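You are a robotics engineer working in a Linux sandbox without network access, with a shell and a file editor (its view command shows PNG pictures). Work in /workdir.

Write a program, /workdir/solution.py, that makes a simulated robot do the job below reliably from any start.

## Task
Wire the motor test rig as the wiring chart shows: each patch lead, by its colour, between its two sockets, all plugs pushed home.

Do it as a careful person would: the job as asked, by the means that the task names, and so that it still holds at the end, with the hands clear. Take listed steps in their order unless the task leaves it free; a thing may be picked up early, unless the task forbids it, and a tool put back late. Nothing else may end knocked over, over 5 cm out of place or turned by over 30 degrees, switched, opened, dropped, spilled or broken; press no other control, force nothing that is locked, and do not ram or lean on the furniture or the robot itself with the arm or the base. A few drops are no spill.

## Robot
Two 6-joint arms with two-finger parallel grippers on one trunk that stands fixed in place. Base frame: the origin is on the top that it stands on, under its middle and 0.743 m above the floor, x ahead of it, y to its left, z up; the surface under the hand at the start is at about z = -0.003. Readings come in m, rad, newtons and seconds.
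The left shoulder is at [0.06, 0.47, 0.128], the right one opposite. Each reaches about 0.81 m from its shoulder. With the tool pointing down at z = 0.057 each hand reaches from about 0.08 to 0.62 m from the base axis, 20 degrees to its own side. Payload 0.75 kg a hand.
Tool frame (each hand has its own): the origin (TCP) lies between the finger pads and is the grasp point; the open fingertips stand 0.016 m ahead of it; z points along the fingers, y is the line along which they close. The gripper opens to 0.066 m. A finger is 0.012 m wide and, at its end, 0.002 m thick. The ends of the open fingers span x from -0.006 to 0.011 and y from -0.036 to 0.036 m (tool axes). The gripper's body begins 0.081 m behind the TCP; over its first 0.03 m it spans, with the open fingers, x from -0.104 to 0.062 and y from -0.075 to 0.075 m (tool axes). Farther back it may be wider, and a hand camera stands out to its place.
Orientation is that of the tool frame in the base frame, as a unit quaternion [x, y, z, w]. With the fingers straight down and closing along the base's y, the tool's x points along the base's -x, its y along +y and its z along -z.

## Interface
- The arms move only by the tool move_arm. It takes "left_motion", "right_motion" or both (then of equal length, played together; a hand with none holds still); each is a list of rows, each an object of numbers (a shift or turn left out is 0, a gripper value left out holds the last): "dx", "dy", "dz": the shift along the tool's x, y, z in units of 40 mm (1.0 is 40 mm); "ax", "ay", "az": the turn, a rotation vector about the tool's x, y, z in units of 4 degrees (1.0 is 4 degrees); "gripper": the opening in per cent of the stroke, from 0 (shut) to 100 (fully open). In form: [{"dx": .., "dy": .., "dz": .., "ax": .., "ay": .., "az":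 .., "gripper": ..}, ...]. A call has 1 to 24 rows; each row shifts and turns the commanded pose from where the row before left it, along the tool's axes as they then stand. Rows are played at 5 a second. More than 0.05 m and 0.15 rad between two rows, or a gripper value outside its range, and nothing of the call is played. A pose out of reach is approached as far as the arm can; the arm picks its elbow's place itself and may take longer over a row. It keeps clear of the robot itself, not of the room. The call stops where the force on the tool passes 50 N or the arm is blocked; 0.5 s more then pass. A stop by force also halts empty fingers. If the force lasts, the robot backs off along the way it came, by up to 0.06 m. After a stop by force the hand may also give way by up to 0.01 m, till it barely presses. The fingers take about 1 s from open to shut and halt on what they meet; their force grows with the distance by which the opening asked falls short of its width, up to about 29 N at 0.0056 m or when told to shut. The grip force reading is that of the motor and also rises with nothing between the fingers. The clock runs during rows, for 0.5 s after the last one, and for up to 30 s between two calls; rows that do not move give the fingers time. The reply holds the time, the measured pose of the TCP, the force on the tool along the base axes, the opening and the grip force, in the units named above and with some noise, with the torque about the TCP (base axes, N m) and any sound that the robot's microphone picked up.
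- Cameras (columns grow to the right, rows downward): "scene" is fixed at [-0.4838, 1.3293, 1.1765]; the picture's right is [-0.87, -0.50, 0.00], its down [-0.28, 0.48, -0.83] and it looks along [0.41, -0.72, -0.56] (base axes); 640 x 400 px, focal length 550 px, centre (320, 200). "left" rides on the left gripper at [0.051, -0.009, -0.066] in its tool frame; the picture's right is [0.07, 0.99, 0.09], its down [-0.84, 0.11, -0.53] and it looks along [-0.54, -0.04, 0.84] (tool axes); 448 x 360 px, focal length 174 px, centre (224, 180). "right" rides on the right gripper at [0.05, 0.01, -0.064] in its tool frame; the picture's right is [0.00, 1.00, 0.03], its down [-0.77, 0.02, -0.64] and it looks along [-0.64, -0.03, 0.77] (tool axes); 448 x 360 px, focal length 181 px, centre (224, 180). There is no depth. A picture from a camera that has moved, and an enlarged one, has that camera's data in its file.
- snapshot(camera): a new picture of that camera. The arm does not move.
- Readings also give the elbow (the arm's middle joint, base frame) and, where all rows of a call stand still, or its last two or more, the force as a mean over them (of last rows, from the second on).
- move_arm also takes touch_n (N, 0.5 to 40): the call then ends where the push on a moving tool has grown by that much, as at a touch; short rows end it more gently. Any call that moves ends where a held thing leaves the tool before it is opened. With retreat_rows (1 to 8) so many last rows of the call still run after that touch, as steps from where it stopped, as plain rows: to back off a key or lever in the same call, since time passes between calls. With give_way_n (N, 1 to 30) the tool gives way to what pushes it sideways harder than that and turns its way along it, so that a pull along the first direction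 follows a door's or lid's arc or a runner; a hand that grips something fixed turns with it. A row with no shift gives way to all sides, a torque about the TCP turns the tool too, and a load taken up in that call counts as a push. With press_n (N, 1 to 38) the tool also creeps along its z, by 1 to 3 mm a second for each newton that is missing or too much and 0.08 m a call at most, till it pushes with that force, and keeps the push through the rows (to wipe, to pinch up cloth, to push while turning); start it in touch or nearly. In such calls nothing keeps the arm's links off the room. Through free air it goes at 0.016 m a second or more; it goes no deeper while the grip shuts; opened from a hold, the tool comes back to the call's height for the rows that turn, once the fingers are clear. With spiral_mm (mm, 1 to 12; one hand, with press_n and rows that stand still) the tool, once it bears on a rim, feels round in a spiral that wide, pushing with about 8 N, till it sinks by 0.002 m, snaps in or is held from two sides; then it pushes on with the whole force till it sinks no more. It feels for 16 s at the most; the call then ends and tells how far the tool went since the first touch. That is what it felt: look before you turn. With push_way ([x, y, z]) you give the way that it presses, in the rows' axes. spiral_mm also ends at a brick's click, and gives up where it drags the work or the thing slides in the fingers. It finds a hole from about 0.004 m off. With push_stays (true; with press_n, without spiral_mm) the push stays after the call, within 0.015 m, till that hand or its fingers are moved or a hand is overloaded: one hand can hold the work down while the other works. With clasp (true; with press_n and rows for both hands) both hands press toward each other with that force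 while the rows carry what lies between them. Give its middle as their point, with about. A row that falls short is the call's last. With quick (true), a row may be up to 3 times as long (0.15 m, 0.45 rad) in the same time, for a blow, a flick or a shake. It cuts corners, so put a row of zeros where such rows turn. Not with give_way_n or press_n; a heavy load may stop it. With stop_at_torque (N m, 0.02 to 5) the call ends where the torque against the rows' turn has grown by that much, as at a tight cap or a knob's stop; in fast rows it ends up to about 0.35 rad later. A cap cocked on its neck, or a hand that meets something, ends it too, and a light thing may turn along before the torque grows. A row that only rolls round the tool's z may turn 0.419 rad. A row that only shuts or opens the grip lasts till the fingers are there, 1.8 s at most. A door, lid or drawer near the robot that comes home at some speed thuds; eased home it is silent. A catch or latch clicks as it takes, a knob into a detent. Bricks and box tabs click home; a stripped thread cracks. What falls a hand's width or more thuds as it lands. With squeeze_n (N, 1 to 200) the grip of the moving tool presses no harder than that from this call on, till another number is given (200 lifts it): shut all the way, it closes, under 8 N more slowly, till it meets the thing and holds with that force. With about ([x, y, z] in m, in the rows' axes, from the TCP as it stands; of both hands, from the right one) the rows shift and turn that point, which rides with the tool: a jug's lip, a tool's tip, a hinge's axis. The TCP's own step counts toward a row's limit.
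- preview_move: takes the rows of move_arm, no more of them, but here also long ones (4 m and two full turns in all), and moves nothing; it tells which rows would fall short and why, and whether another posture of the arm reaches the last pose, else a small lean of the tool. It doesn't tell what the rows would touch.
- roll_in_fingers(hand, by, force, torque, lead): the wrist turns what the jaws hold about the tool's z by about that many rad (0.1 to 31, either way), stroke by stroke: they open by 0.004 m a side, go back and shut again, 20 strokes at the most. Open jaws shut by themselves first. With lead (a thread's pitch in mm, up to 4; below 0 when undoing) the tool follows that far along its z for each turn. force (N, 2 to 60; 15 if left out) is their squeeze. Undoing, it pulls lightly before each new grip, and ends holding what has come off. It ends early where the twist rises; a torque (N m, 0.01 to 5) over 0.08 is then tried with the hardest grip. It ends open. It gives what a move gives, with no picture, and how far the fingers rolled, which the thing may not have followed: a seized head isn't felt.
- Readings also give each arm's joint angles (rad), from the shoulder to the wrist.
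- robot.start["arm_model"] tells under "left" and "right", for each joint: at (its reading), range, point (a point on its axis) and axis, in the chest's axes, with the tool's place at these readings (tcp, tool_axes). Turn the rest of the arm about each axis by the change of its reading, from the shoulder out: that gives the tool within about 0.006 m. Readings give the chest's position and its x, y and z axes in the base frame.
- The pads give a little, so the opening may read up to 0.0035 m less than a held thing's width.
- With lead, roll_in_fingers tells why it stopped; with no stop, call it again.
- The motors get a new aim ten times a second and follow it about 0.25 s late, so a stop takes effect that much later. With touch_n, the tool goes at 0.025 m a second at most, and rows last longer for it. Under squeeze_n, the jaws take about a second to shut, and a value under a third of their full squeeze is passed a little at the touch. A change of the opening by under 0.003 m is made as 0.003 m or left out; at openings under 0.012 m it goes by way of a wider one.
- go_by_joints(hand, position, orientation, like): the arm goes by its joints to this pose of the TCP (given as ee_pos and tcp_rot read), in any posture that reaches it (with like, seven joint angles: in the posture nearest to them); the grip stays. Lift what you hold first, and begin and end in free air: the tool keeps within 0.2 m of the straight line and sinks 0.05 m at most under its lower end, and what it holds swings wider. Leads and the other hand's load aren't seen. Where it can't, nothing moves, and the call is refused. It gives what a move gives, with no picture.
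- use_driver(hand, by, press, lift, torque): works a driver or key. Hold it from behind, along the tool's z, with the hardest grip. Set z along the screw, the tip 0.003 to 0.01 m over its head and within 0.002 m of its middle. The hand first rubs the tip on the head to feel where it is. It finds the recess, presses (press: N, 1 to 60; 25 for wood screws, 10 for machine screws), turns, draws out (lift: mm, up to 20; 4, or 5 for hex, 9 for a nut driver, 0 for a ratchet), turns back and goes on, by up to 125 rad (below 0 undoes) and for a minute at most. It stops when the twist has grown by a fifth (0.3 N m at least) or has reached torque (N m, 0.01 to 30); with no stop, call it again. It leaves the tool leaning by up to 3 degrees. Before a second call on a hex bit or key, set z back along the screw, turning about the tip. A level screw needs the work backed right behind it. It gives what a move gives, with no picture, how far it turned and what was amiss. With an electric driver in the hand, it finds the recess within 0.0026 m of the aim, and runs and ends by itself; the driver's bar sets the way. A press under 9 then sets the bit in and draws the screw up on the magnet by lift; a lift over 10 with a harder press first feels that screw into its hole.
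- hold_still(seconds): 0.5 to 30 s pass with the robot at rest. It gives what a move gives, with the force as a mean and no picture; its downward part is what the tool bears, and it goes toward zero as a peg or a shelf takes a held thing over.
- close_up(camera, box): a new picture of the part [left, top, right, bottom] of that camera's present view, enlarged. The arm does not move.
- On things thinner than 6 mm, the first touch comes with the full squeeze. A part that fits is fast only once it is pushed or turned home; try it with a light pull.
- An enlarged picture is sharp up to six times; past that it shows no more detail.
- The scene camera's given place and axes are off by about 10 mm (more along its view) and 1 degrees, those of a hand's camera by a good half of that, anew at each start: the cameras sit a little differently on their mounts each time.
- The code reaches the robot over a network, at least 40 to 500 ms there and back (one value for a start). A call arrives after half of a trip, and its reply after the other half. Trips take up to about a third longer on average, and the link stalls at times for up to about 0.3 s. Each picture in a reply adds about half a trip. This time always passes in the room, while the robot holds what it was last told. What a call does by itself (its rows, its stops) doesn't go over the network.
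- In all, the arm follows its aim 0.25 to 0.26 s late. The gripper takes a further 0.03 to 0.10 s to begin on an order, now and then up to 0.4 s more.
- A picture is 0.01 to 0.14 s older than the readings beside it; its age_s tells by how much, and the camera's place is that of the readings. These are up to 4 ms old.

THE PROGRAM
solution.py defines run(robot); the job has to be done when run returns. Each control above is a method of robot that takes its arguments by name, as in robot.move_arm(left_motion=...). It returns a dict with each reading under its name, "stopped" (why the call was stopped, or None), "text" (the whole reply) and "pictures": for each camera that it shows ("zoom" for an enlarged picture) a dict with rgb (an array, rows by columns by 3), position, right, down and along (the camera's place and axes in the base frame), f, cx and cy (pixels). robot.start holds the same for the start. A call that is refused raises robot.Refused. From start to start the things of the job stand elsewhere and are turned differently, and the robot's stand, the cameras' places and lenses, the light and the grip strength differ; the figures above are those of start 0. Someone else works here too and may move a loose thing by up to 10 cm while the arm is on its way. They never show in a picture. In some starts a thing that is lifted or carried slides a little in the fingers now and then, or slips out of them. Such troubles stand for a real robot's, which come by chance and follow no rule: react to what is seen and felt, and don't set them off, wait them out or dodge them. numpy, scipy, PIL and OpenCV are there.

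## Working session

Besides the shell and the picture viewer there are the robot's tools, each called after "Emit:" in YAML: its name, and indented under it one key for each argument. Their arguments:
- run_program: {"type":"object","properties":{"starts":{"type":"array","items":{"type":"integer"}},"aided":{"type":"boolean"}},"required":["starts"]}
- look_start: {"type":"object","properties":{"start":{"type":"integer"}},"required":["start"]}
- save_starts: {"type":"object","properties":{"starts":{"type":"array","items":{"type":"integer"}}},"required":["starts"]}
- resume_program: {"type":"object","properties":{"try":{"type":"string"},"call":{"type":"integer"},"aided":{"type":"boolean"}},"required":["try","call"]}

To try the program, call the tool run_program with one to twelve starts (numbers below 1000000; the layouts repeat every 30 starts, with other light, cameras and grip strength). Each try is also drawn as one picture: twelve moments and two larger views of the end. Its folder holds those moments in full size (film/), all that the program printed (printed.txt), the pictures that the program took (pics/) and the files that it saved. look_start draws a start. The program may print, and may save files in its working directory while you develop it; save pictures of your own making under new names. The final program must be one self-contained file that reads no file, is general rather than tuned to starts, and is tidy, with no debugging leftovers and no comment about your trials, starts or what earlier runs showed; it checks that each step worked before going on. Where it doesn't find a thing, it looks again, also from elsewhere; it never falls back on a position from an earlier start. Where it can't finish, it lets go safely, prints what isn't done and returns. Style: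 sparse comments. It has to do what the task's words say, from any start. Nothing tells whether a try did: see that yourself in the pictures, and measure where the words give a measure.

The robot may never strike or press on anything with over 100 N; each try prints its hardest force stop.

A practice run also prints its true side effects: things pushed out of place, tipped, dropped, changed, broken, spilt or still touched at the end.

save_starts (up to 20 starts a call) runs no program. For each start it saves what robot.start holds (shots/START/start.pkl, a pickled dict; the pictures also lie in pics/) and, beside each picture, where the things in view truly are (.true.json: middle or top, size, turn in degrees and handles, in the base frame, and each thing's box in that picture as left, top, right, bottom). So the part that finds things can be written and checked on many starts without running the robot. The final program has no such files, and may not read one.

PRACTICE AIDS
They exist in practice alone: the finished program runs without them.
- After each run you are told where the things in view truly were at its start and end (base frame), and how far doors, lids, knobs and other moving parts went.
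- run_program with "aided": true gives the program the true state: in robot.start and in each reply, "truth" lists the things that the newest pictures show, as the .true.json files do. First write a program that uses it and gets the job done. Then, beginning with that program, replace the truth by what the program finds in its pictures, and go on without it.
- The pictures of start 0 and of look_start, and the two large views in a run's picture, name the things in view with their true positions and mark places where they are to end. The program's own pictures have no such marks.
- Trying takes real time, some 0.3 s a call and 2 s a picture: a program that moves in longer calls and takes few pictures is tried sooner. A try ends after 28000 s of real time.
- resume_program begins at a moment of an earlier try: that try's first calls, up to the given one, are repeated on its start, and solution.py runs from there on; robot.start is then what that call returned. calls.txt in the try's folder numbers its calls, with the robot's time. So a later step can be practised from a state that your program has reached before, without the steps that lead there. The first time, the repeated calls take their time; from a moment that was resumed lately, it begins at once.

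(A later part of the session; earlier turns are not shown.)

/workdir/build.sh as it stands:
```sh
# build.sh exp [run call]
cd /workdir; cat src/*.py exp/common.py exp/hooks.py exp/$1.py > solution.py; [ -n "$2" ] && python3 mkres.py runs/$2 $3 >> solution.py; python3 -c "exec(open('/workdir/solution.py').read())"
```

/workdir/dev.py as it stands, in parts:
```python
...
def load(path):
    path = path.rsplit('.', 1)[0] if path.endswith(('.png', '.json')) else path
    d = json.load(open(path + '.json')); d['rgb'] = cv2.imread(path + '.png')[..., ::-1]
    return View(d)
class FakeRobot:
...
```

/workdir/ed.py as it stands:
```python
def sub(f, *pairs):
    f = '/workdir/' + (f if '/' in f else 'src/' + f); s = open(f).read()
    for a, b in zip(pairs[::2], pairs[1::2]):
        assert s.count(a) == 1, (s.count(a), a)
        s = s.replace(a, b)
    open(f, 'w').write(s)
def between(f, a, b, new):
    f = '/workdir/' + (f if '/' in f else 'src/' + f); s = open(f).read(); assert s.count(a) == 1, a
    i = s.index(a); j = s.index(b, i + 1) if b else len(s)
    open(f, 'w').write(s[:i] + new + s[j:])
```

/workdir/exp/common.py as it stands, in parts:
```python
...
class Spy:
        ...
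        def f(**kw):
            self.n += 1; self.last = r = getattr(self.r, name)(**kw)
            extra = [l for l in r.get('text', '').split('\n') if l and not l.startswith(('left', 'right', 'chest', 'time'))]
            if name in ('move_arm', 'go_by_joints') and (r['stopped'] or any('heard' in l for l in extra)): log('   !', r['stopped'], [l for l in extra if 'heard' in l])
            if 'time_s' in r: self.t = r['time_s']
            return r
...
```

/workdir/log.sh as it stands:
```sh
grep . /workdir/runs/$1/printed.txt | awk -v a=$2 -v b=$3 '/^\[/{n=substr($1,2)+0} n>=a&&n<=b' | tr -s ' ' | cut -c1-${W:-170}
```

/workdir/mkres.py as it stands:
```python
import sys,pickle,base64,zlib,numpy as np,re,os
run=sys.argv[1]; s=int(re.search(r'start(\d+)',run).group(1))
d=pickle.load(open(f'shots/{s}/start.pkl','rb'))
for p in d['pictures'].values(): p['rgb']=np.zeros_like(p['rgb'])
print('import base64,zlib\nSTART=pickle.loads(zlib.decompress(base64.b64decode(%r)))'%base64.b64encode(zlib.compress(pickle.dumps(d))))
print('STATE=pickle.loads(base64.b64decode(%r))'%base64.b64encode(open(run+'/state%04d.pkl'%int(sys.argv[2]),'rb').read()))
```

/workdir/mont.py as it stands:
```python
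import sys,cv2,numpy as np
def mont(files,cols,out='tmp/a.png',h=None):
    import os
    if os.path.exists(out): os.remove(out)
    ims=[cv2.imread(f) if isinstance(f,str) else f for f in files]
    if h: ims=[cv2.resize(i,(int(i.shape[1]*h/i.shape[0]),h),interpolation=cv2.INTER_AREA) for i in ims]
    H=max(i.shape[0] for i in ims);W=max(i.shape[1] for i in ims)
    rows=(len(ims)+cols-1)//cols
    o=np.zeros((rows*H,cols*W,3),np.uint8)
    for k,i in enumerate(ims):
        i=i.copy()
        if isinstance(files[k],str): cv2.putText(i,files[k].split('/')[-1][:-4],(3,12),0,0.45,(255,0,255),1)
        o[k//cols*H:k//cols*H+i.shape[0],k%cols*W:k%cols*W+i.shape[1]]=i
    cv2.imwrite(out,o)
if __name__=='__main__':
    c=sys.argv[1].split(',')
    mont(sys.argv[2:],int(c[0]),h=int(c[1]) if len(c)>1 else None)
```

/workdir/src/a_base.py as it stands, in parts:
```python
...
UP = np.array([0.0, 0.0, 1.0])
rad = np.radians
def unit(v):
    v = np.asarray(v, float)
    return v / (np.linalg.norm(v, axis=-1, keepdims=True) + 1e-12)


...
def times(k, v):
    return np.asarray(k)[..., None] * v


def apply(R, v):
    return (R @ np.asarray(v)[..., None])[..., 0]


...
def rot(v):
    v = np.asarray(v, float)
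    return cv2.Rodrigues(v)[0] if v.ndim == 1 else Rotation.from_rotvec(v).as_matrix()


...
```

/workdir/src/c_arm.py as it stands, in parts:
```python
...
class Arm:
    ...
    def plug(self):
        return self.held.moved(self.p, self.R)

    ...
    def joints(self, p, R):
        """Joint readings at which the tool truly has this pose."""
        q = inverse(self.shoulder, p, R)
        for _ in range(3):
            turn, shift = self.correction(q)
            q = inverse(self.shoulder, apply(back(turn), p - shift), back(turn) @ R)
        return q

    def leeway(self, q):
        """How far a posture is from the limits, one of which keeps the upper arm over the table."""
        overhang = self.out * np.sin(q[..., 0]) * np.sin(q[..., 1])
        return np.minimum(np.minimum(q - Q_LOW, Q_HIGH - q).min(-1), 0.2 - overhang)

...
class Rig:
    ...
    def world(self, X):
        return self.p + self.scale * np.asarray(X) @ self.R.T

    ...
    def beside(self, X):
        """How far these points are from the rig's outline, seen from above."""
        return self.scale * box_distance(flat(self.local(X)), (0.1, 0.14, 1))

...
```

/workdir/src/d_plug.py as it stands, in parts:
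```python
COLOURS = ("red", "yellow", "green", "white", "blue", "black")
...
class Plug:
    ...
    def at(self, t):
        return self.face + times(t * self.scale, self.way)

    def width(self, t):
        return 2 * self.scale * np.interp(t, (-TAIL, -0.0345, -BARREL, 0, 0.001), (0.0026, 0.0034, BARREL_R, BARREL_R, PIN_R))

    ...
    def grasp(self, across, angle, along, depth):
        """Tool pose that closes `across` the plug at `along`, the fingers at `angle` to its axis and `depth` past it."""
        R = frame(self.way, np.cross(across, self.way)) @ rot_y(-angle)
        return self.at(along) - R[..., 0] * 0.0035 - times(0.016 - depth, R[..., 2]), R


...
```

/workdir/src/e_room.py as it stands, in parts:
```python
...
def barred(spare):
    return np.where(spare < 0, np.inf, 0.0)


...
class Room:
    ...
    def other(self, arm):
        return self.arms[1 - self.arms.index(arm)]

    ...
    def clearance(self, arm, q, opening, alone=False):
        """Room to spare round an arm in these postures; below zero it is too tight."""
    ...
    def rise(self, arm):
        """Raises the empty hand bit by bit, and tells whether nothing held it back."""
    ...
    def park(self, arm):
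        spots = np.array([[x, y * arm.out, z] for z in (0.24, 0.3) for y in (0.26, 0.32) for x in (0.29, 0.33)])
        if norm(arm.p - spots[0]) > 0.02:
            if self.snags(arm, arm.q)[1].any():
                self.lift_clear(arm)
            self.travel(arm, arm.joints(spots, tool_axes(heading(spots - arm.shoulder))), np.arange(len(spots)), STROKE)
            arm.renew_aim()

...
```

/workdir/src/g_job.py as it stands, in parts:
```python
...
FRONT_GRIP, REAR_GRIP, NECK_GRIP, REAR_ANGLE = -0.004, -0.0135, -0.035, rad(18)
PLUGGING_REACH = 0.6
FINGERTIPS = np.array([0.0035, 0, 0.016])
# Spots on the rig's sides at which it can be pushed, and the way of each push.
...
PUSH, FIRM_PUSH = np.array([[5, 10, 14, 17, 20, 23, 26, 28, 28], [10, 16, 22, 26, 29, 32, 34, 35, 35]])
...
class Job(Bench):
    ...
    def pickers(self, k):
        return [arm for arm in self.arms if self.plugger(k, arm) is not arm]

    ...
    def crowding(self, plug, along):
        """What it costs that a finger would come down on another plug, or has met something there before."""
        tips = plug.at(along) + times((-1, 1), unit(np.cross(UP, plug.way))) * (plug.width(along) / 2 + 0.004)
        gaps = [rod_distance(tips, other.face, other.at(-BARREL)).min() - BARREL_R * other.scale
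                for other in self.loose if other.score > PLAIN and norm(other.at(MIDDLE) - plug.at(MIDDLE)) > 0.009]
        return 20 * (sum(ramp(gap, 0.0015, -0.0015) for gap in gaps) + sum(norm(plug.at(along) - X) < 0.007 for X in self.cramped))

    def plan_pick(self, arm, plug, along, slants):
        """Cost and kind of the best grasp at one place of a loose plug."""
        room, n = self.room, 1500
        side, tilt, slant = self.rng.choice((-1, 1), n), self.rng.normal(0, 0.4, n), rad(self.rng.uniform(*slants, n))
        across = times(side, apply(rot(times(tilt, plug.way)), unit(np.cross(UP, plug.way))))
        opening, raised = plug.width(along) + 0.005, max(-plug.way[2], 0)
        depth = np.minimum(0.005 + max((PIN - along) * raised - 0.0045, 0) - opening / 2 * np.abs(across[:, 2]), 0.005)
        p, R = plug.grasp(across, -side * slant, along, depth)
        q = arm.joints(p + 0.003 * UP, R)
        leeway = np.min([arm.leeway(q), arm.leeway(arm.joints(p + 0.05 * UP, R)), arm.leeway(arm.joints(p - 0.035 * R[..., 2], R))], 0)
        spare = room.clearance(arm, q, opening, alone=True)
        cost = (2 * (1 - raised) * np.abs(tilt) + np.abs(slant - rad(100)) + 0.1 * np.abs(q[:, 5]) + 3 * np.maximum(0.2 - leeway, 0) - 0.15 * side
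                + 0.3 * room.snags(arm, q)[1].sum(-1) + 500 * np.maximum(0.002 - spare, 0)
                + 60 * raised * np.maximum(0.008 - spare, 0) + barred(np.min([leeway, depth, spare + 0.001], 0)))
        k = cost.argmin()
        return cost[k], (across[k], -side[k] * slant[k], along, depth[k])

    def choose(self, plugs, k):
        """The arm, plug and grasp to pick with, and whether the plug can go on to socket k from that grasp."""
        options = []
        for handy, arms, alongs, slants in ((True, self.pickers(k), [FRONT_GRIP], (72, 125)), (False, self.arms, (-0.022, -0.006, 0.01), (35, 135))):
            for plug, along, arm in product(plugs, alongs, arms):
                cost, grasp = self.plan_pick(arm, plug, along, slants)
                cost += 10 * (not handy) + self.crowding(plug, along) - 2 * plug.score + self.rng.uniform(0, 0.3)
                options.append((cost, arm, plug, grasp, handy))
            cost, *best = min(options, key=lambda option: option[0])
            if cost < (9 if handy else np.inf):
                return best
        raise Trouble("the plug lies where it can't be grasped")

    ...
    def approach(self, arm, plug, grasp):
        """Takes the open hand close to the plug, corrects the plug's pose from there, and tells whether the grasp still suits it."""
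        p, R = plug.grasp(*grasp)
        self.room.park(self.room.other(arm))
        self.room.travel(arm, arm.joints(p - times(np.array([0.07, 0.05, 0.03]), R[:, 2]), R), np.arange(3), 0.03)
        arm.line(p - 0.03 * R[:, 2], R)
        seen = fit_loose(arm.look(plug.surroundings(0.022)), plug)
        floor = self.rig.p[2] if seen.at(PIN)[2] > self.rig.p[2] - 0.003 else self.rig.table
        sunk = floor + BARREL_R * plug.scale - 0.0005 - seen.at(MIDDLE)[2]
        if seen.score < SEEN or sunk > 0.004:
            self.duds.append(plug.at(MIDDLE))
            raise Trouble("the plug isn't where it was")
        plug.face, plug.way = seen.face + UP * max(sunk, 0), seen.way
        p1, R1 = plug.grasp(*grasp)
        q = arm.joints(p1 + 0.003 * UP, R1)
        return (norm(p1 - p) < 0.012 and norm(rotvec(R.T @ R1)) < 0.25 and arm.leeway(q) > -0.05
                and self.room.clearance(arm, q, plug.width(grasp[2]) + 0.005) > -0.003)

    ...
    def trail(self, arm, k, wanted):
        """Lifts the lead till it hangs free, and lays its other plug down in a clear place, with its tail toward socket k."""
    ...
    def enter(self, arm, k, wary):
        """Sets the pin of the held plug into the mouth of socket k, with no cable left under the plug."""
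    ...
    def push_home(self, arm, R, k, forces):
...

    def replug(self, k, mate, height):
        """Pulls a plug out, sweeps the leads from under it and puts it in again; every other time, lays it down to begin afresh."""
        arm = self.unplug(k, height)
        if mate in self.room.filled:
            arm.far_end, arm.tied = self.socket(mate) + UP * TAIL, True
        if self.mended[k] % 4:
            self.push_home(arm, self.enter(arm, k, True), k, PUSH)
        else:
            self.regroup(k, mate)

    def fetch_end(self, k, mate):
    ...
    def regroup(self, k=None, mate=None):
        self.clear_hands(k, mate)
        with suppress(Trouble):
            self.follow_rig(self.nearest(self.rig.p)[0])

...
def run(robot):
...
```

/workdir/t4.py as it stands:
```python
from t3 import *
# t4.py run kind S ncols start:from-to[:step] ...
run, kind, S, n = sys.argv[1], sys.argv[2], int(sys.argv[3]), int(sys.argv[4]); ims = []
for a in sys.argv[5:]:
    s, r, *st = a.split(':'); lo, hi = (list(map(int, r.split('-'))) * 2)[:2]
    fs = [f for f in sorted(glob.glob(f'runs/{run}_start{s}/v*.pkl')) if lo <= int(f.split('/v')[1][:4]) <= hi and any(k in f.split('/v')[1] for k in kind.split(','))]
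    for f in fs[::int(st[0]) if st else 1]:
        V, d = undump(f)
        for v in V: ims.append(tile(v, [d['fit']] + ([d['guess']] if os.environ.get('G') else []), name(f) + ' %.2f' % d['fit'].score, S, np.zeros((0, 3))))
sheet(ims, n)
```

View /workdir/tmp/a.png

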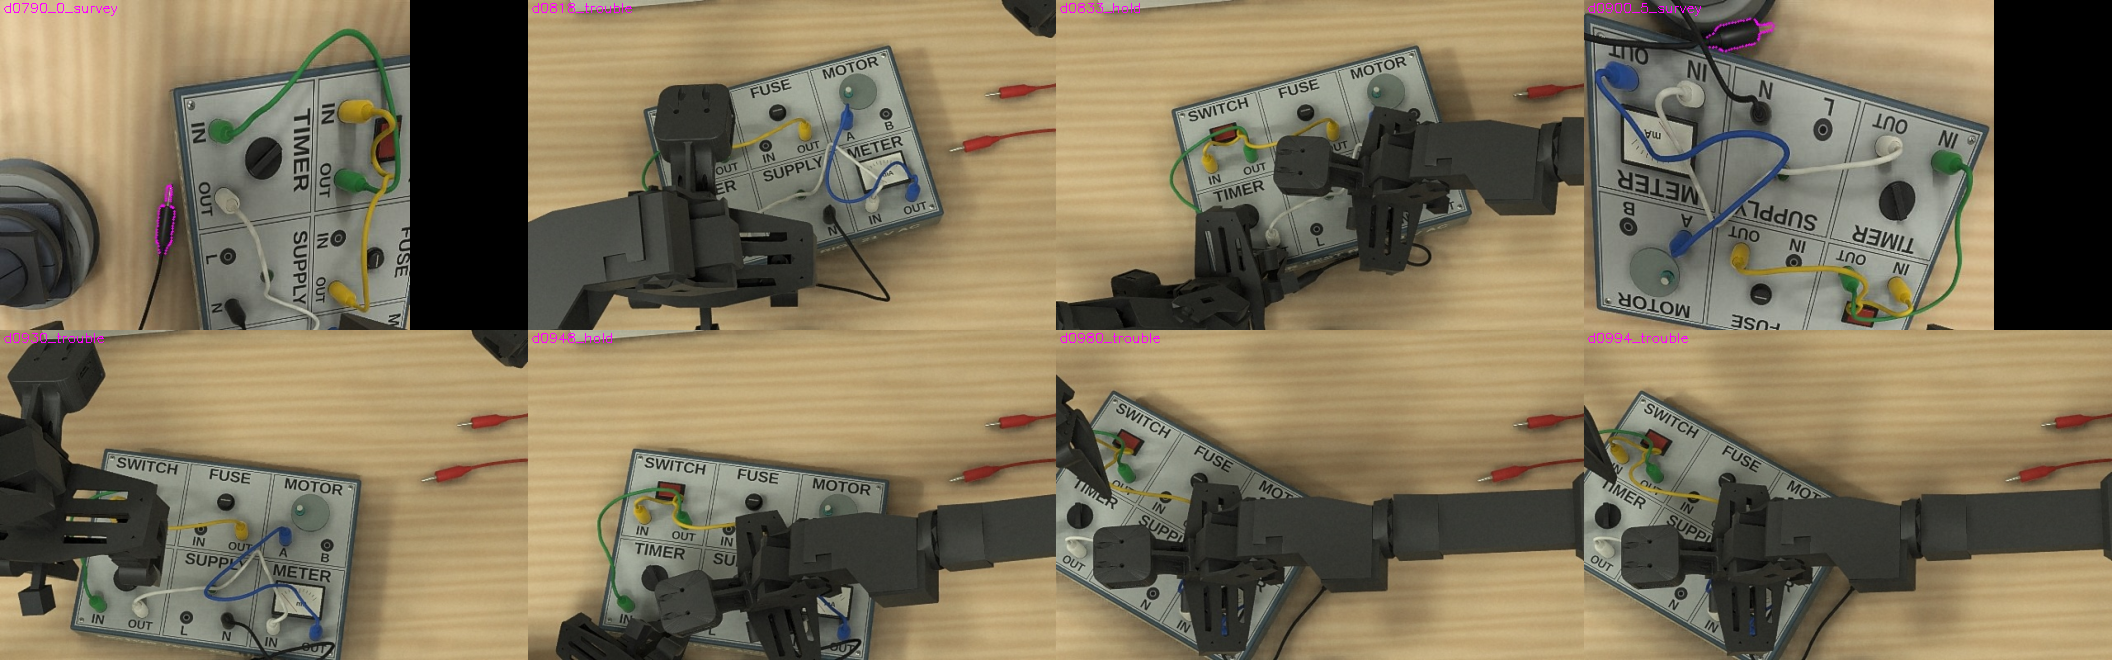

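```bash
cd /workdir && D=runs/063_start69; cat t13.py | head -30; ls $D/pics | awk -F_ '$1>=838 && $1<=1003' | tr '\n' ' '; ls $D/v0[89]*.pkl | sed 's/.*\///' | tr '\n' ' '
```

```text
from dev import *
# t13.py rundir lo hi : raw views
ims=[]
for f in sorted(glob.glob(f'runs/{sys.argv[1]}/v*.pkl')):
    n=int(f.split('/v')[1][:4])
    if int(sys.argv[2])<=n<=int(sys.argv[3]):
        for v in undump(f)[0]:
            im=cv2.resize(v.rgb[...,::-1],(320,257),interpolation=cv2.INTER_AREA); cv2.putText(im,f.split('/v')[1][:-4],(2,14),0,0.5,(255,0,255)); ims.append(im)
while len(ims)%4: ims.append(ims[0]*0)
cv2.imwrite('tmp/a.png',np.vstack([np.hstack(ims[k:k+4]) for k in range(0,len(ims),4)]))
844_zoom.json 844_zoom.png 849_zoom.json 849_zoom.png 851_zoom.json 851_zoom.png 852_zoom.json 852_zoom.png 856_zoom.json 856_zoom.png 860_zoom.json 860_zoom.png 861_zoom.json 861_zoom.png 865_zoom.json 865_zoom.png 869_zoom.json 869_zoom.png 870_zoom.json 870_zoom.png 875_zoom.json 875_zoom.png 879_zoom.json 879_zoom.png 880_zoom.json 880_zoom.png 885_zoom.json 885_zoom.png 895_zoom.json 895_zoom.png 905_zoom.json 905_zoom.png 907_zoom.json 907_zoom.png 908_right.json 908_right.png 916_zoom.json 916_zoom.png 917_right.json 917_right.png 919_zoom.json 919_zoom.png 926_zoom.json 926_zoom.png 927_zoom.json 927_zoom.png 928_right.json 928_right.png 930_zoom.json 930_zoom.png 931_zoom.json 931_zoom.png 932_right.json 932_right.png 950_zoom.json 950_zoom.png 951_zoom.json 951_zoom.png 952_right.json 952_right.png 960_zoom.json 960_zoom.png 962_zoom.json 962_zoom.png 964_zoom.json 964_zoom.png 965_zoom.json 965_zoom.png 969_zoom.json 969_zoom.png 971_zoom.json 971_zoom.png 973_zoom.json 973_zoom.png 977_zoom.json 977_zoom.png 978_zoom.json 978_zoom.png 982_zoom.json 982_zoom.png 984_zoom.json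 984_zoom.png 986_zoom.json 986_zoom.png 987_zoom.json 987_zoom.png 991_zoom.json 991_zoom.png 993_zoom.json 993_zoom.png 994_zoom.json 994_zoom.png 998_zoom.json 998_zoom.png v0808_survey.pkl v0817_survey.pkl v0845_sight_plug.pkl v0865_sight_plug.pkl v0869_sight_plug.pkl v0889_upright.pkl v0898_survey.pkl v0900_survey.pkl v0907_survey.pkl v0909_survey.pkl v0913_survey.pkl v0920_survey.pkl v0922_survey.pkl v0929_survey.pkl v0958_sight_plug.pkl 
```

```bash
cd /workdir && D=runs/063_start69; ls $D/pics | wc -l; ls $D/pics | sort -n | tail -3; awk '$1>=838 && $1<=870' $D/calls.txt | tr '\n' ';'; echo; awk '$1>=953 && $1<=1005' $D/calls.txt | tr '\n' ';'; python3 - <<'EOF'
import re,os
D='/workdir/runs/063_start69'
calls=[l.split() for l in open(D+'/calls.txt')]
pc=[int(c[0]) for c in calls if c[-1] in('close_up','snapshot')]
ps=sorted([f for f in os.listdir(D+'/pics') if f.endswith('png')],key=lambda f:int(f.split('_')[0]))
print(len(pc),len(ps),ps[:6],pc[:4])
m=dict(zip(pc[::-1],ps[::-1]))
print({k:v for k,v in sorted(m.items()) if 838<k<870 or 953<k<1005})
EOF
```

```text
814
1539_zoom.png
1540_zoom.json
1540_zoom.png
838 1784.1 s move_arm;839 1785.4 s move_arm;840 1788.2 s move_arm;841 1794.3 s move_arm;842 1797.4 s move_arm;843 1797.8 s close_up;844 1798.3 s close_up;845 1799.0 s snapshot;846 1802.8 s move_arm;847 1803.9 s go_by_joints;848 1807.0 s move_arm;849 1809.3 s move_arm;850 1813.0 s move_arm;851 1816.4 s move_arm;852 1820.0 s move_arm;853 1820.4 s close_up;854 1821.0 s snapshot;855 1824.8 s move_arm;856 1825.1 s close_up;857 1829.9 s move_arm;858 1831.0 s go_by_joints;859 1836.1 s move_arm;860 1838.2 s move_arm;861 1843.9 s move_arm;862 1845.8 s move_arm;863 1846.2 s close_up;864 1846.7 s close_up;865 1847.3 s snapshot;866 1849.5 s move_arm;867 1849.9 s close_up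;868 1850.4 s close_up;869 1851.0 s snapshot;870 1853.3 s move_arm;
953 2042.7 s move_arm;954 2044.2 s move_arm;955 2046.7 s move_arm;956 2050.7 s move_arm;957 2051.0 s close_up;958 2051.6 s close_up;959 2058.2 s move_arm;960 2060.0 s move_arm;961 2061.1 s go_by_joints;962 2064.2 s move_arm;963 2067.2 s move_arm;964 2069.1 s move_arm;965 2071.0 s move_arm;966 2074.8 s move_arm;967 2075.2 s close_up;968 2075.8 s snapshot;969 2081.5 s move_arm;970 2081.9 s close_up;971 2089.0 s move_arm;972 2090.1 s go_by_joints;973 2093.7 s move_arm;974 2095.8 s move_arm;975 2099.2 s move_arm;976 2099.6 s close_up;977 2100.1 s close_up;978 2100.7 s snapshot;979 2101.3 s snapshot;980 2101.9 s close_up;981 2107.9 s move_arm;982 2109.6 s move_arm;983 2109.9 s close_up;984 2110.5 s close_up;985 2111.0 s snapshot;986 2111.6 s snapshot;987 2112.3 s close_up;988 2118.2 s move_arm;989 2119.9 s move_arm;990 2120.3 s close_up;991 2120.8 s close_up;992 2121.4 s snapshot;993 2122.0 s snapshot;994 2122.6 s close_up;995 2126.3 s move_arm;996 2127.4 s go_by_joints;997 2129.0 s move_arm;998 2134.1 s move_arm;999 2135.4 s move_arm;1000 2137.2 s move_arm;1001 2138.3 s move_arm;1002 2141.7 s move_arm;1003 2142.7 s go_by_joints;1004 2146.2 s move_arm;1005 2146.6 s close_up;404 407 ['000_scene.png', '000_left.png', '000_right.png', '010_zoom.png', '014_zoom.png', '015_zoom.png'] [8, 11, 12, 13]
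{843: '905_zoom.png', 844: '907_zoom.png', 845: '908_right.png', 853: '916_zoom.png', 854: '917_right.png', 856: '919_zoom.png', 863: '926_zoom.png', 864: '927_zoom.png', 865: '928_right.png', 867: '930_zoom.png', 868: '931_zoom.png', 869: '932_right.png', 957: '1022_zoom.png', 958: '1023_zoom.png', 967: '1032_zoom.png', 968: '1033_right.png', 970: '1035_zoom.png', 976: '1041_zoom.png', 977: '1042_zoom.png', 978: '1043_right.png', 979: '1044_left.png', 980: '1045_zoom.png', 983: '1049_zoom.png', 984: '1050_zoom.png', 985: '1051_right.png', 986: '1052_left.png', 987: '1053_zoom.png', 990: '1056_zoom.png', 991: '1057_zoom.png', 992: '1058_right.png', 993: '1059_left.png', 994: '1060_zoom.png'}
```

```bash
cd /workdir && cat > pc.py <<'EOF'
# pc.py RUNDIR COLS,H call call ... : pictures of these calls
import sys,os,subprocess
D='runs/'+sys.argv[1]
calls=[l.split() for l in open(D+'/calls.txt')]
pc=[int(c[0]) for c in calls if c[-1] in('close_up','snapshot')]
ps=sorted([f for f in os.listdir(D+'/pics') if f.endswith('png')],key=lambda f:int(f.split('_')[0]))
m=dict(zip(pc[::-1],ps[::-1])); fs=[]
for a in sys.argv[3:]:
    lo,hi=(a.split('-')*2)[:2]
    fs+=[(k,m[k]) for k in range(int(lo),int(hi)+1) if k in m]
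print(fs)
subprocess.run(['python3','mont.py',sys.argv[2]]+[D+'/pics/'+f for _,f in fs])
EOF
python3 pc.py 063_start69 5,300 843 844 845 854 856 865 957 958 968 970 978 979 985 986 993
```

```text
[(843, '905_zoom.png'), (844, '907_zoom.png'), (845, '908_right.png'), (854, '917_right.png'), (856, '919_zoom.png'), (865, '928_right.png'), (957, '1022_zoom.png'), (958, '1023_zoom.png'), (968, '1033_right.png'), (970, '1035_zoom.png'), (978, '1043_right.png'), (979, '1044_left.png'), (985, '1051_right.png'), (986, '1052_left.png'), (993, '1059_left.png')]
```

View /workdir/tmp/a.png

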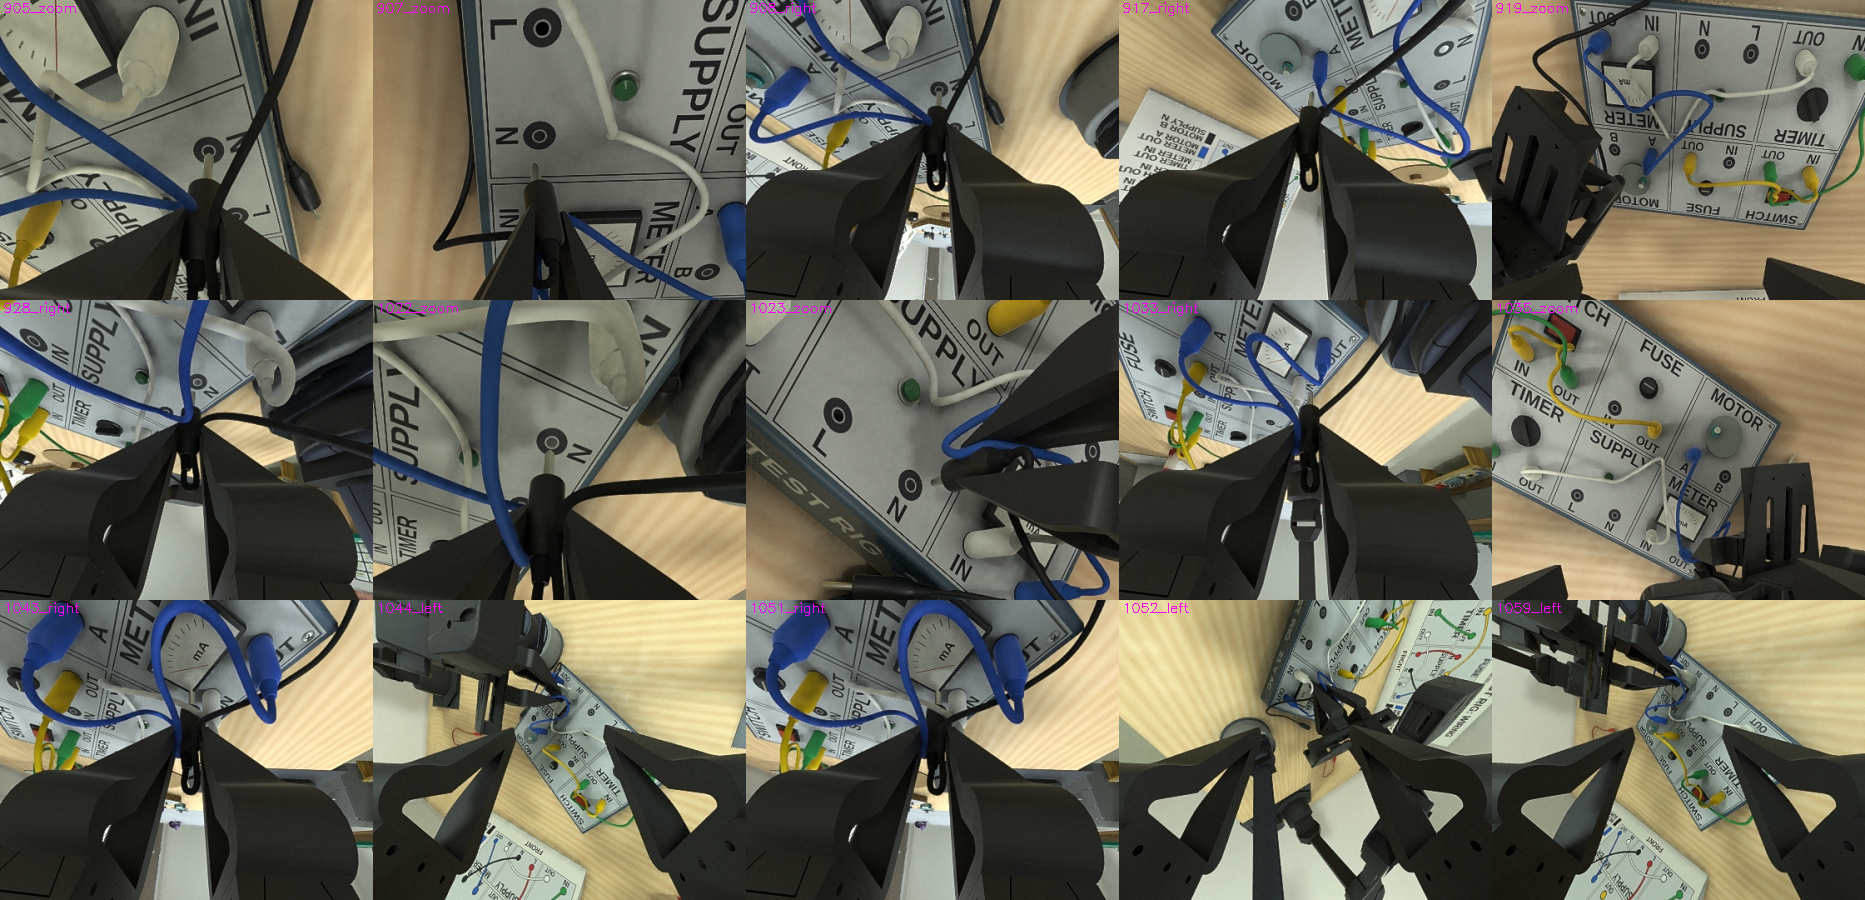

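```bash
cd /workdir && cat dev.py | head -40; cat exp/common.py | head -80; ls runs/063_start69/state*
```

```text
import json, glob, pickle, sys, os, time
for _f in sorted(glob.glob('/workdir/src/*.py')): exec(open(_f).read())
from mont import mont
np.set_printoptions(precision=4, suppress=True, linewidth=180)
def load(path):
    path = path.rsplit('.', 1)[0] if path.endswith(('.png', '.json')) else path
    d = json.load(open(path + '.json')); d['rgb'] = cv2.imread(path + '.png')[..., ::-1]
    return View(d)
class FakeRobot:
    Refused = RuntimeError
    def __init__(self, s): self.start = pickle.load(open(f'/workdir/shots/{s}/start.pkl', 'rb'))
def cal_arms(run):
    import re
    rb = FakeRobot(int(re.search(r'start(\d+)', run).group(1))); arms = [Arm(rb, 'left'), Arm(rb, 'right')]
    C = eval([l for l in open(run + '/printed.txt') if l.startswith('CAL=')][0][4:])
    for a, e in zip(arms, C['e']): a.errors = np.array(e)
    rig = Rig(); rig.p = np.array(C['p']); rig.yaw = C['yaw']; rig.scale = C['s']
    return arms, rig
def cal_load(path, a):
    v = load(path); R = v.R @ a.mount[1].T; p = v.p - R @ a.mount[0]; q = inverse(a.shoulder, p, R)
    v.arm, v.raw = a, (q, v.p, v.R); v.hand = (*a.true(p, R, q), 0.012); v.p, v.R = a.camera(*v.raw)
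    return v
def views(run, name='views.pkl'):
    out = []
    for d in pickle.load(open(run + '/' + name, 'rb')):
        v = View.__new__(View); v.__dict__.update(d); out.append(v)
    return out
RUNS=sorted(glob.glob('/workdir/runs/02[67]*'))
def rig_of(r):
    C = eval([l for l in open(r + '/printed.txt') if l.startswith('CAL=')][0][4:]); rig = Rig(); rig.p = np.array(C['p']); rig.yaw = C['yaw']; rig.scale = C['s']; return rig
def undump(f):
    d = pickle.load(open(f, 'rb')); V = []
    for e in d['views']:
        v = View.__new__(View); v.__dict__.update(e); v.rgb = cv2.imdecode(e['jpg'], 1); V.append(v)
    for k in ('guess', 'fit'):
        if k in d: d[k] = Plug(**d[k])
    return V, d
exec(open('/workdir/exp/common.py').read())
import pickle, time, traceback, functools
np.set_printoptions(precision=3, suppress=True, linewidth=200)
class Spy:
    def __init__(self, robot): self.r = robot; self.start = robot.start; self.Refused = robot.Refused; self.n = 0; self.last = robot.start
    def __getattr__(self, name):
        def f(**kw):
            self.n += 1; self.last = r = getattr(self.r, name)(**kw)
            extra = [l for l in r.get('text', '').split('\n') if l and not l.startswith(('left', 'right', 'chest', 'time'))]
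            if name in ('move_arm', 'go_by_joints') and (r['stopped'] or any('heard' in l for l in extra)): log('   !', r['stopped'], [l for l in extra if 'heard' in l])
            if 'time_s' in r: self.t = r['time_s']
            return r
        return f
SPY = [None]
def log(*a): print('[%d %.0fs]' % (SPY[0].n, SPY[0].__dict__.get('t', 0)), *a)
def run(robot):
    SPY[0] = Spy(robot)
    try: main(SPY[0])
    except Exception: log(traceback.format_exc())
    finally: print('\n' * 2500)
NPIC = [0]
def draw(view, plugs, name=None):
    im = view.rgb[..., ::-1].copy()
    for plug in plugs:
        sight = unit(plug.face - view.p); side = unit(np.cross(plug.way, sight)); rim = np.cross(plug.way, side); rim *= np.sign(rim @ np.cross(sight, side))
        X = plug.face + plug.scale * OUTLINE[:, :3] @ np.stack([plug.way, side, rim])
        for x, h in zip(view.project(X), hidden(view, X + 0.0005 * np.sign(OUTLINE[:, 1:2]) * side)):
            if np.abs(x).max() < 5000: cv2.circle(im, tuple(int(k) for k in np.round(x * 4)), 4, (255, 255, 0) if h else (255, 0, 255), -1, shift=2)
    if name: NPIC[0] += 1; cv2.imwrite('d%04d_%d_%s.jpg' % (SPY[0].n, NPIC[0] % 10, name), im, [1, 88])
    return im
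def D(p): return {k: v for k, v in p.__dict__.items() if k != 'view'}
def show(h): return 'face %s beta %.1f wy %.3f score %.2f' % ((h.face * 1000).round(1), np.degrees(np.arctan2(h.way[0], h.way[2])), h.way[1], h.score)
def world(p): return '%s %s %s %.2f' % (p.colour, p.at(-.0115), p.way.round(2), p.score)
def after(owner, name, hook):
    f = getattr(owner, name) if owner else globals()[name]
    def g(*a, **kw):
        r = f(*a, **kw)
        try: hook(r, *a, **kw)
        except Exception as e: log('HOOKFAIL', name, repr(e))
        return r
    setattr(owner, name, g) if owner else globals().__setitem__(name, g)
def before(owner, name, hook):
    f = getattr(owner, name)
    def g(*a, **kw):
        try: hook(*a, **kw)
        except Exception as e: log('HOOKFAIL', name, repr(e))
        return f(*a, **kw)
    setattr(owner, name, g)
def scene(tag):
    r = SPY[0].close_up(camera='scene', box=[170, 90, 450, 265])['pictures']['zoom']; cv2.imwrite('d%04d_%s.jpg' % (SPY[0].n, tag), np.asarray(r['rgb'], np.uint8)[..., ::-1])
def dump(views, tag, **more):
    pickle.dump(dict(views=[{k: getattr(v, k) for k in ('R', 'p', 'f', 'c', 'size', 'hands')} | dict(jpg=cv2.imencode('.jpg', v.rgb, [1, 96])[1]) for v in views], **more), open('v%04d_%s.pkl' % (SPY[0].n, tag), 'wb'))
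def save_state(job):
    rig = job.rig
    st = dict(e=[a.errors for a in job.arms], rig=(rig.p, rig.yaw, rig.scale), panel=cv2.imencode('.jpg', rig.panel.rgb, [1, 85])[1], room=dict(filled=job.room.filled, chart=job.room.chart),
              job={k: v for k, v in job.__dict__.items() if k in ('wiring', 'home', 'snapped', 'flush', 'mended')}, loose=[D(p) for p in job.loose], n=SPY[0].n)
    pickle.dump(st, open('state%04d.pkl' % SPY[0].n, 'wb'))
def restore(robot):
    robot.start = START; robot.n = STATE['n']; job = Job(robot); r = robot.hold_still(seconds=0.5); rig = job.rig
    for a, e in zip(job.arms, STATE['e']): a.errors = e; a.read(r); a.renew_aim()
    rig.p, rig.yaw, rig.scale = STATE['rig']; job.room.__dict__.update(STATE['room']); job.__dict__.update(STATE['job']); job.loose = [Plug(*[d[k] for k in ('colour', 'face', 'way', 'scale', 'score')]) for d in STATE['loose']]
    rig.panel = Panel.__new__(Panel); rig.panel.sheet = Sheet(np.zeros(3), np.eye(3), (0.115, 0.155), 0.0005); rig.panel.rgb = cv2.imdecode(STATE['panel'], 1); rig.panel.spots = print_spots()
    job.room.leads = [[k for k in range(12) if job.wiring[k] == c] for c in COLOURS]
    rig.stood = rig.p, rig.yaw
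    return job
def begin(robot):
    if 'STATE' in globals(): return restore(robot)
    job = Job(robot); job.prepare(); log('prepared', job.rig.p, job.rig.yaw, job.rig.scale); return job
runs/063_start69/state0077.pkl
runs/063_start69/state0137.pkl
runs/063_start69/state0199.pkl
runs/063_start69/state0263.pkl
runs/063_start69/state0322.pkl
runs/063_start69/state0399.pkl
runs/063_start69/state0438.pkl
runs/063_start69/state0580.pkl
runs/063_start69/state0641.pkl
runs/063_start69/state0710.pkl
runs/063_start69/state0783.pkl
runs/063_start69/state0795.pkl
runs/063_start69/state0804.pkl
runs/063_start69/state0813.pkl
runs/063_start69/state0823.pkl
runs/063_start69/state0896.pkl
runs/063_start69/state0905.pkl
runs/063_start69/state0918.pkl
runs/063_start69/state0927.pkl
runs/063_start69/state0934.pkl
runs/063_start69/state1005.pkl
runs/063_start69/state1082.pkl
runs/063_start69/state1156.pkl
runs/063_start69/state1317.pkl
runs/063_start69/state1338.pkl
runs/063_start69/state1452.pkl
```

```bash
cd /workdir && grep -n "def grasp" -A14 src/d_plug.py && cat > t21.py <<'EOF'
from dev import *
def job_of(f, s=9):
    st=pickle.load(open(f,'rb')); job=Job(FakeRobot(s)); rig=job.rig
    for a,e in zip(job.arms,st['e']): a.errors=e
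    rig.p,rig.yaw,rig.scale=st['rig']; job.room.__dict__.update(st['room']); job.__dict__.update(st['job'])
    job.loose=[Plug(*[d[k] for k in ('colour','face','way','scale','score')]) for d in st['loose']]
    job.room.leads=[[k for k in range(12) if job.wiring[k]==c] for c in COLOURS]
    return job
if __name__=='__main__':
    job=job_of('runs/063_start69/state0804.pkl'); plug=[p for p in job.loose if p.colour=='black'][0]; print(world(plug), job.rig.scale, job.rig.beside(plug.at(0)), job.rig.beside(plug.at(-0.022)))
    for arm in job.arms:
      for along in (-0.035,-0.022,-0.006,0.01):
        n=20000; rng=job.rng
        side,tilt,slant=rng.choice((-1,1),n),rng.normal(0,0.4,n),rad(rng.uniform(20,150,n))
        across=times(side,apply(rot(times(tilt,plug.way)),unit(np.cross(UP,plug.way))))
        opening=plug.width(along)+0.005; depth=np.minimum(0.005-opening/2*np.abs(across[:,2]),0.005)
        p,R=plug.grasp(across,-side*slant,along,depth); q=arm.joints(p+0.003*UP,R)
        lee=np.min([arm.leeway(q),arm.leeway(arm.joints(p+0.05*UP,R)),arm.leeway(arm.joints(p-0.035*R[...,2],R))],0)
        sp=job.room.clearance(arm,q,opening,alone=True); ok=(lee>0)&(depth>0); k=np.where(ok,sp,-1).argmax()
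        print(arm.side,along,ok.sum(),'best spare %.4f tilt %.2f slant %.0f'%(sp[k],tilt[k],np.degrees(slant[k])),'n ok',(ok&(sp>-0.001)).sum())
EOF
./py t21.py
```

```text
56:    def grasp(self, across, angle, along, depth):
57-        """Tool pose that closes `across` the plug at `along`, the fingers at `angle` to its axis and `depth` past it."""
58-        R = frame(self.way, np.cross(across, self.way)) @ rot_y(-angle)
59-        return self.at(along) - R[..., 0] * 0.0035 - times(0.016 - depth, R[..., 2]), R
60-
61-
62-def plug_outline():
63-    """Points on a plug's outline and its direction there, each as along, sideways and round the rim."""
64-    half = [(-0.0385, 0.0027, 0, 1, 0.15, 0), (-0.036, 0.0031, 0, 1, 0.15, 0), (-0.0335, 0.0035, 0, 1, 0.15, 0)]
65-    half += [(-BARREL - t, BARREL_R - 0.55 * t, 0, 1, 0.55, 0) for t in (0.0032, 0.002, 0.0008)]
66-    half += [(t, BARREL_R, 0, 1, 0, 0) for t in np.linspace(-0.0265, -0.002, 11)]
67-    half += [(-0.0002, 0.006 * np.sin(a), 0.006 * np.cos(a), 0.1, -np.cos(a), np.sin(a)) for a in np.linspace(0.45, 1.1, 5)]
68-    half += [(t, PIN_R, 0, 1, 0, 0) for t in np.linspace(0.005, 0.0145, 7)]
69-    half += [(0.016, 0.0016, 0, 1, -0.6, 0), (PIN, 0.0004, 0.0008, 0.2, -1, 0)]
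70-    return np.vstack([half, np.multiply(half, (1, -1, 1, -1, 1, -1))])
black [0.11  0.014 0.006] [ 0.16  0.98 -0.07] 0.61 0.9813485957070655 0.012987098997342208 0.01981373353250828
left -0.035 9986 best spare -0.0003 tilt 0.01 slant 87 n ok 7
left -0.022 8768 best spare -0.0043 tilt -0.54 slant 120 n ok 0
left -0.006 9440 best spare -0.0027 tilt -0.53 slant 113 n ok 0
left 0.01 11671 best spare -0.0021 tilt -0.51 slant 103 n ok 0
right -0.035 9774 best spare -0.0011 tilt 0.00 slant 83 n ok 0
right -0.022 7661 best spare -0.0057 tilt -0.02 slant 73 n ok 0
right -0.006 7135 best spare -0.0056 tilt -0.37 slant 104 n ok 0
right 0.01 8456 best spare -0.0037 tilt -0.37 slant 102 n ok 0
```

```bash
cd /workdir && cat > tmp/e.py <<'EOF'
import sys; sys.path.insert(0, '.')
from ed import *
sub('src/g_job.py',
'''+ 500 * np.maximum(0.002 - spare, 0)
                + 60 * raised * np.maximum(0.008 - spare, 0) + barred(np.min([leeway, depth, spare + 0.001], 0)))''',
'''+ 500 * np.maximum(0.002 - spare, 0) + 15 * (spare < -0.001)
                + 60 * raised * np.maximum(0.008 - spare, 0) + barred(np.min([leeway, depth, spare + 0.004], 0)))''',
'''        for handy, arms, alongs, slants in ((True, self.pickers(k), [FRONT_GRIP], (72, 125)), (False, self.arms, (-0.022, -0.006, 0.01), (35, 135))):''',
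'''        for handy, arms, alongs, slants in ((True, self.pickers(k), [FRONT_GRIP], (72, 125)), (False, self.arms, OTHER_GRIPS, (35, 135))):''',
'''PLUGGING_REACH = 0.6
''', '''OTHER_GRIPS = (NECK_GRIP, -0.022, -0.006, 0.01)
PLUGGING_REACH = 0.6
''',
'''cost += 10 * (not handy) + self.crowding(plug, along) - 2 * plug.score''',
'''cost += 10 * (not handy) + (along == NECK_GRIP) + self.crowding(plug, along) - 2 * plug.score''',
'''plug.width(grasp[2]) + 0.005) > -0.003)''', '''plug.width(grasp[2]) + 0.005) > -0.0045)''',
'''    def replug(self, k, mate, height):''',
'''    def comes_free(self, arm):
        """Raises a plug that has been pulled out, and tells whether no other lead has caught between the fingers."""
        self.room.park(self.room.other(arm))
        return self.room.rise(arm) and self.room.rise(arm)

    def replug(self, k, mate, height):''',
'''        if self.mended[k] % 4:
            self.push_home(arm, self.enter(arm, k, True), k, PUSH)
        else:
            self.regroup(k, mate)
''',
'''        if self.mended[k] % 4 == 0 and self.comes_free(arm):
            return self.regroup(k, mate)
        self.push_home(arm, self.enter(arm, k, True), k, PUSH)
''',
'''        self.room.park(self.room.other(arm))
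        self.trail(arm, k, mate)
''',
'''        if self.comes_free(arm):
            self.trail(arm, k, mate)
''')
EOF
./py tmp/e.py; W=130 sh log.sh 063_start66 457 486 | cut -c1-130; W=130 sh log.sh 063_start66 917 945 | cut -c1-130;  W=130 sh log.sh 063_start75 340 446 | cut -c1-110; cat exp/r1.py; sh build.sh r1 063_start69 783
```

```text
[457 844s] PLUG_IN 1 green
[459 848s] survey [ 0.162 -0.001 -0.003] ['green [ 0.248 0.09 -0.003] [ 0.74 -0.68 0.02] 0.61', 'black [ 0.21 -0.097 -0.002] [0.14
[459 848s] pick right green [ 0.248 0.09 -0.003] [ 0.74 -0.68 0.02] 0.61 tilt 15 beta -73 along -0.0040
[463 863s] fit pick green [ 0.248 0.09 -0.002] [ 0.74 -0.68 0.02] 0.67 moved [ 0.1 -0. 0.5]
[466 868s] down [-0.2 1.6 2.2]
[468 870s] shut right 0.013 18.1
[470 872s] held meet right face [ 1.5 -0. 18.2] beta -80.3 wy 0.039 score 0.26
[470 872s] TROUBLE the plug isn't seen in the right hand ['plug_in', 'hand_over', 'meet', 'measure']
[472 872s] held meet right face [-6.8 -0.1 15. ] beta -58.3 wy 0.042 score 0.27
[472 872s] TROUBLE the plug isn't seen in the right hand ['plug_in', 'hand_over', 'meet', 'measure']
[474 872s] held meet right face [-9.3 -0.3 16.4] beta -61.8 wy 0.028 score 0.31
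[474 872s] TROUBLE the plug isn't seen in the right hand ['plug_in', 'hand_over', 'meet', 'measure']
green lead: the plug isn't seen in the right hand
[479 883s] laid [ 0.165 -0.012 -0.009]
[485 892s] rig [ 0.371 -0.001 0.035] 0.006
[485 892s] PLUG_IN 1 green
[917 1590s] PLUG_IN 8 red
[921 1596s] survey [ 0.388 -0.302 -0.002] ['red [ 0.386 -0.3 -0.003] [-0.8 0.59 0.03] 0.65', 'red [ 0.362 -0.236 -0.002] [-0.3 0.9
[921 1596s] pick right red [ 0.386 -0.3 -0.003] [-0.8 0.59 0.03] 0.65 tilt -0 beta -103 along -0.0040
[924 1602s] fit pick red [ 0.386 -0.3 -0.003] [-0.81 0.59 0.02] 0.63 moved [ 0.2 -0.1 -0. ]
[927 1607s] down [1.1 1.3 2.9]
[932 1612s] unsettled [1.2 1.6 1.9]
[933 1613s] shut right 0.013 19.7
[938 1626s] trailed [ 0.144 -0.063 -0.009] [-0.966 0.175 0.189]
[939 1626s] held meet right face [-9.9 0.7 6. ] beta -117.9 wy -0.065 score 0.24
[939 1626s] TROUBLE the plug isn't seen in the right hand ['plug_in', 'hand_over', 'meet', 'measure']
[941 1626s] held meet right face [-10.3 0.7 6.4] beta -118.1 wy -0.065 score 0.24
[941 1626s] TROUBLE the plug isn't seen in the right hand ['plug_in', 'hand_over', 'meet', 'measure']
[943 1626s] held meet right face [-10.1 3. 8.6] beta -88.7 wy 0.049 score 0.25
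[943 1626s] TROUBLE the plug isn't seen in the right hand ['plug_in', 'hand_over', 'meet', 'measure']
red lead: the plug isn't seen in the right hand
[340 686s] held meet left face [ 0.1 0.1 11.8] beta -92.4 wy -0.008 score 0.53
[340 686s] pass options 804 cost -0.72 white [ 0.305 -0.075 0.167] [-0.37 0.35 -0.86] 0.53
[342 691s] held meet left face [-0.2 0.4 12.1] beta -94.3 wy -0.010 score 0.53
[345 697s] held meet left face [-0.4 0. 12.7] beta -93.6 wy -0.002 score 0.55
[349 703s] shut right 0.0109 33.5
[353 706s] held hand_over right face [ 6.9 -0.4 28.1] beta 18.0 wy -0.009 score 0.63
[358 723s] over right outlet 1 exit -161 far 99 q5 0.6
[359 723s] reg right [0.2 2.4 0.1]
[363 728s] reg right [ 0.1 2.2 -0.4]
[363 728s] reg left [0.1 2.2 0.1]
[363 728s] held sight_plug right face [ 6.2 0.5 28.9] beta 21.7 wy -0.003 score 0.32
[363 728s] TROUBLE the plug isn't seen in the right hand ['plug_in', 'enter', 'sight_plug', 'measure']
[367 732s] reg right [ 0.1 2.2 -0.5]
[367 732s] reg left [-0.1 2.4 -0. ]
[367 732s] held sight_plug right face [ 6.2 0.5 30. ] beta 18.9 wy -0.006 score 0.36
[367 732s] strays 52 10 [ 5. -7. 14.]
[370 735s] reg right [ 0.1 2.2 -0.2]
[370 735s] reg left [-0.1 2.3 0. ]
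[370 735s] held sight_plug right face [ 5.9 2.1 28.2] beta 18.7 wy -0.019 score 0.38
[370 735s] strays 42 0 [ 4. -9. 15.]
[373 740s] dip [ 0.4 -0.5 3. ] [ 0. 0.4 -3.3] True 1
[379 752s] ! None ['heard: snap']
[381 758s] pushed True [-1.6 -0. 1.4]
[386 763s] reg right [ 0.1 2.4 -0.2]
[386 763s] reg left [ 0.2 2.5 -0. ]
[386 763s] upright 10 2 h 2.5 0.49
[390 770s] rose right [-0. 1. -5.]
[393 773s] reg left [ 0.2 2.5 -0. ]
[399 782s] rig [ 0.371 -0.077 0.039] 0.169
[401 786s] upright 10 1 None None
[404 794s] upright 10 1 None None
[407 803s] upright 10 1 h 2.2 0.64
[407 803s] RESEAT 10
[412 816s] shut right 0.0062 33.0
[423 842s] pushed False [-1.5 0. 1.3]
[428 847s] upright 10 2 h 2.2 0.51
[432 854s] rose right [ 0. 0. -5.]
[441 866s] rig [ 0.371 -0.077 0.039] 0.169
[443 871s] upright 10 1 h 2.1 0.51
[445 877s] upright 10 1 None None
def main(robot):
    job = begin(robot); after(Job, 'meet', lambda *a: scene('meet')); after(Job, 'push_home', lambda *a: scene('in'))
    job.connect(*[pair for pair in job.order() if pair[0] not in job.home][0]); job.regroup(); log('HOME', job.home)Traceback (most recent call last):
  File "/workdir/mkres.py", line 3, in <module>
    d=pickle.load(open(f'shots/{s}/start.pkl','rb'))
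                  ~~~~^^^^^^^^^^^^^^^^^^^^^^^^^^^^^
FileNotFoundError: [Errno 2] No such file or directory: 'shots/69/start.pkl'
```

Emit:
save_starts:
  starts: [69]

```text
shots/69: start.pkl, pics/000_scene.true.json, pics/000_right.true.json, pics/000_left.true.json
```

```bash
cd /workdir && sh build.sh r1 063_start69 783; grep -h "shut" runs/063_start66/printed.txt | cut -c1-40 | tr '\n' ';'; ./py t4.py 063 pick,meet,sight_plug,upright 250 7 66:460-474 66:922-943 75:360-372 75:384-408
```

```text
[110 263s]   shut right 0.0108 19.9;[126 291s]   shut left 0.0113 19.9;[195 398s]   shut left 0.0113 20.1;[213 430s]   shut right 0.011 19.8;[259 500s]   shut left 0.011 20.4;[277 540s]   shut right 0.0124 20.4;[338 643s]   shut left 0.0119 20.2;[350 667s]   shut right 0.0108 20.7;[401 748s]   shut right 0.0108 20.0;[419 785s]   shut left 0.0113 19.6;[468 870s]   shut right 0.013 18.1;[495 908s]   shut right 0.0115 20.4;[511 931s]   shut left 0.011 20.4;[561 1007s]   shut left 0.0108 20.1;[584 1050s]   shut right 0.0113 20.6;[678 1225s]   shut left 0.0108 20.1;[692 1252s]   shut right 0.011 20.7;[742 1332s]   shut right 0.011 19.9;[759 1365s]   shut left 0.011 19.3;[827 1459s]   shut left 0.011 20.4;[841 1480s]   shut right 0.0112 20.1;[933 1613s]   shut right 0.013 19.7;[970 1673s]   shut left 0.0113 20.0;[989 1710s]   shut right 0.0113 19.9;[1048 1802s]   shut left 0.0108 20.0;[1062 1830s]   shut right 0.0113 20.2;
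```

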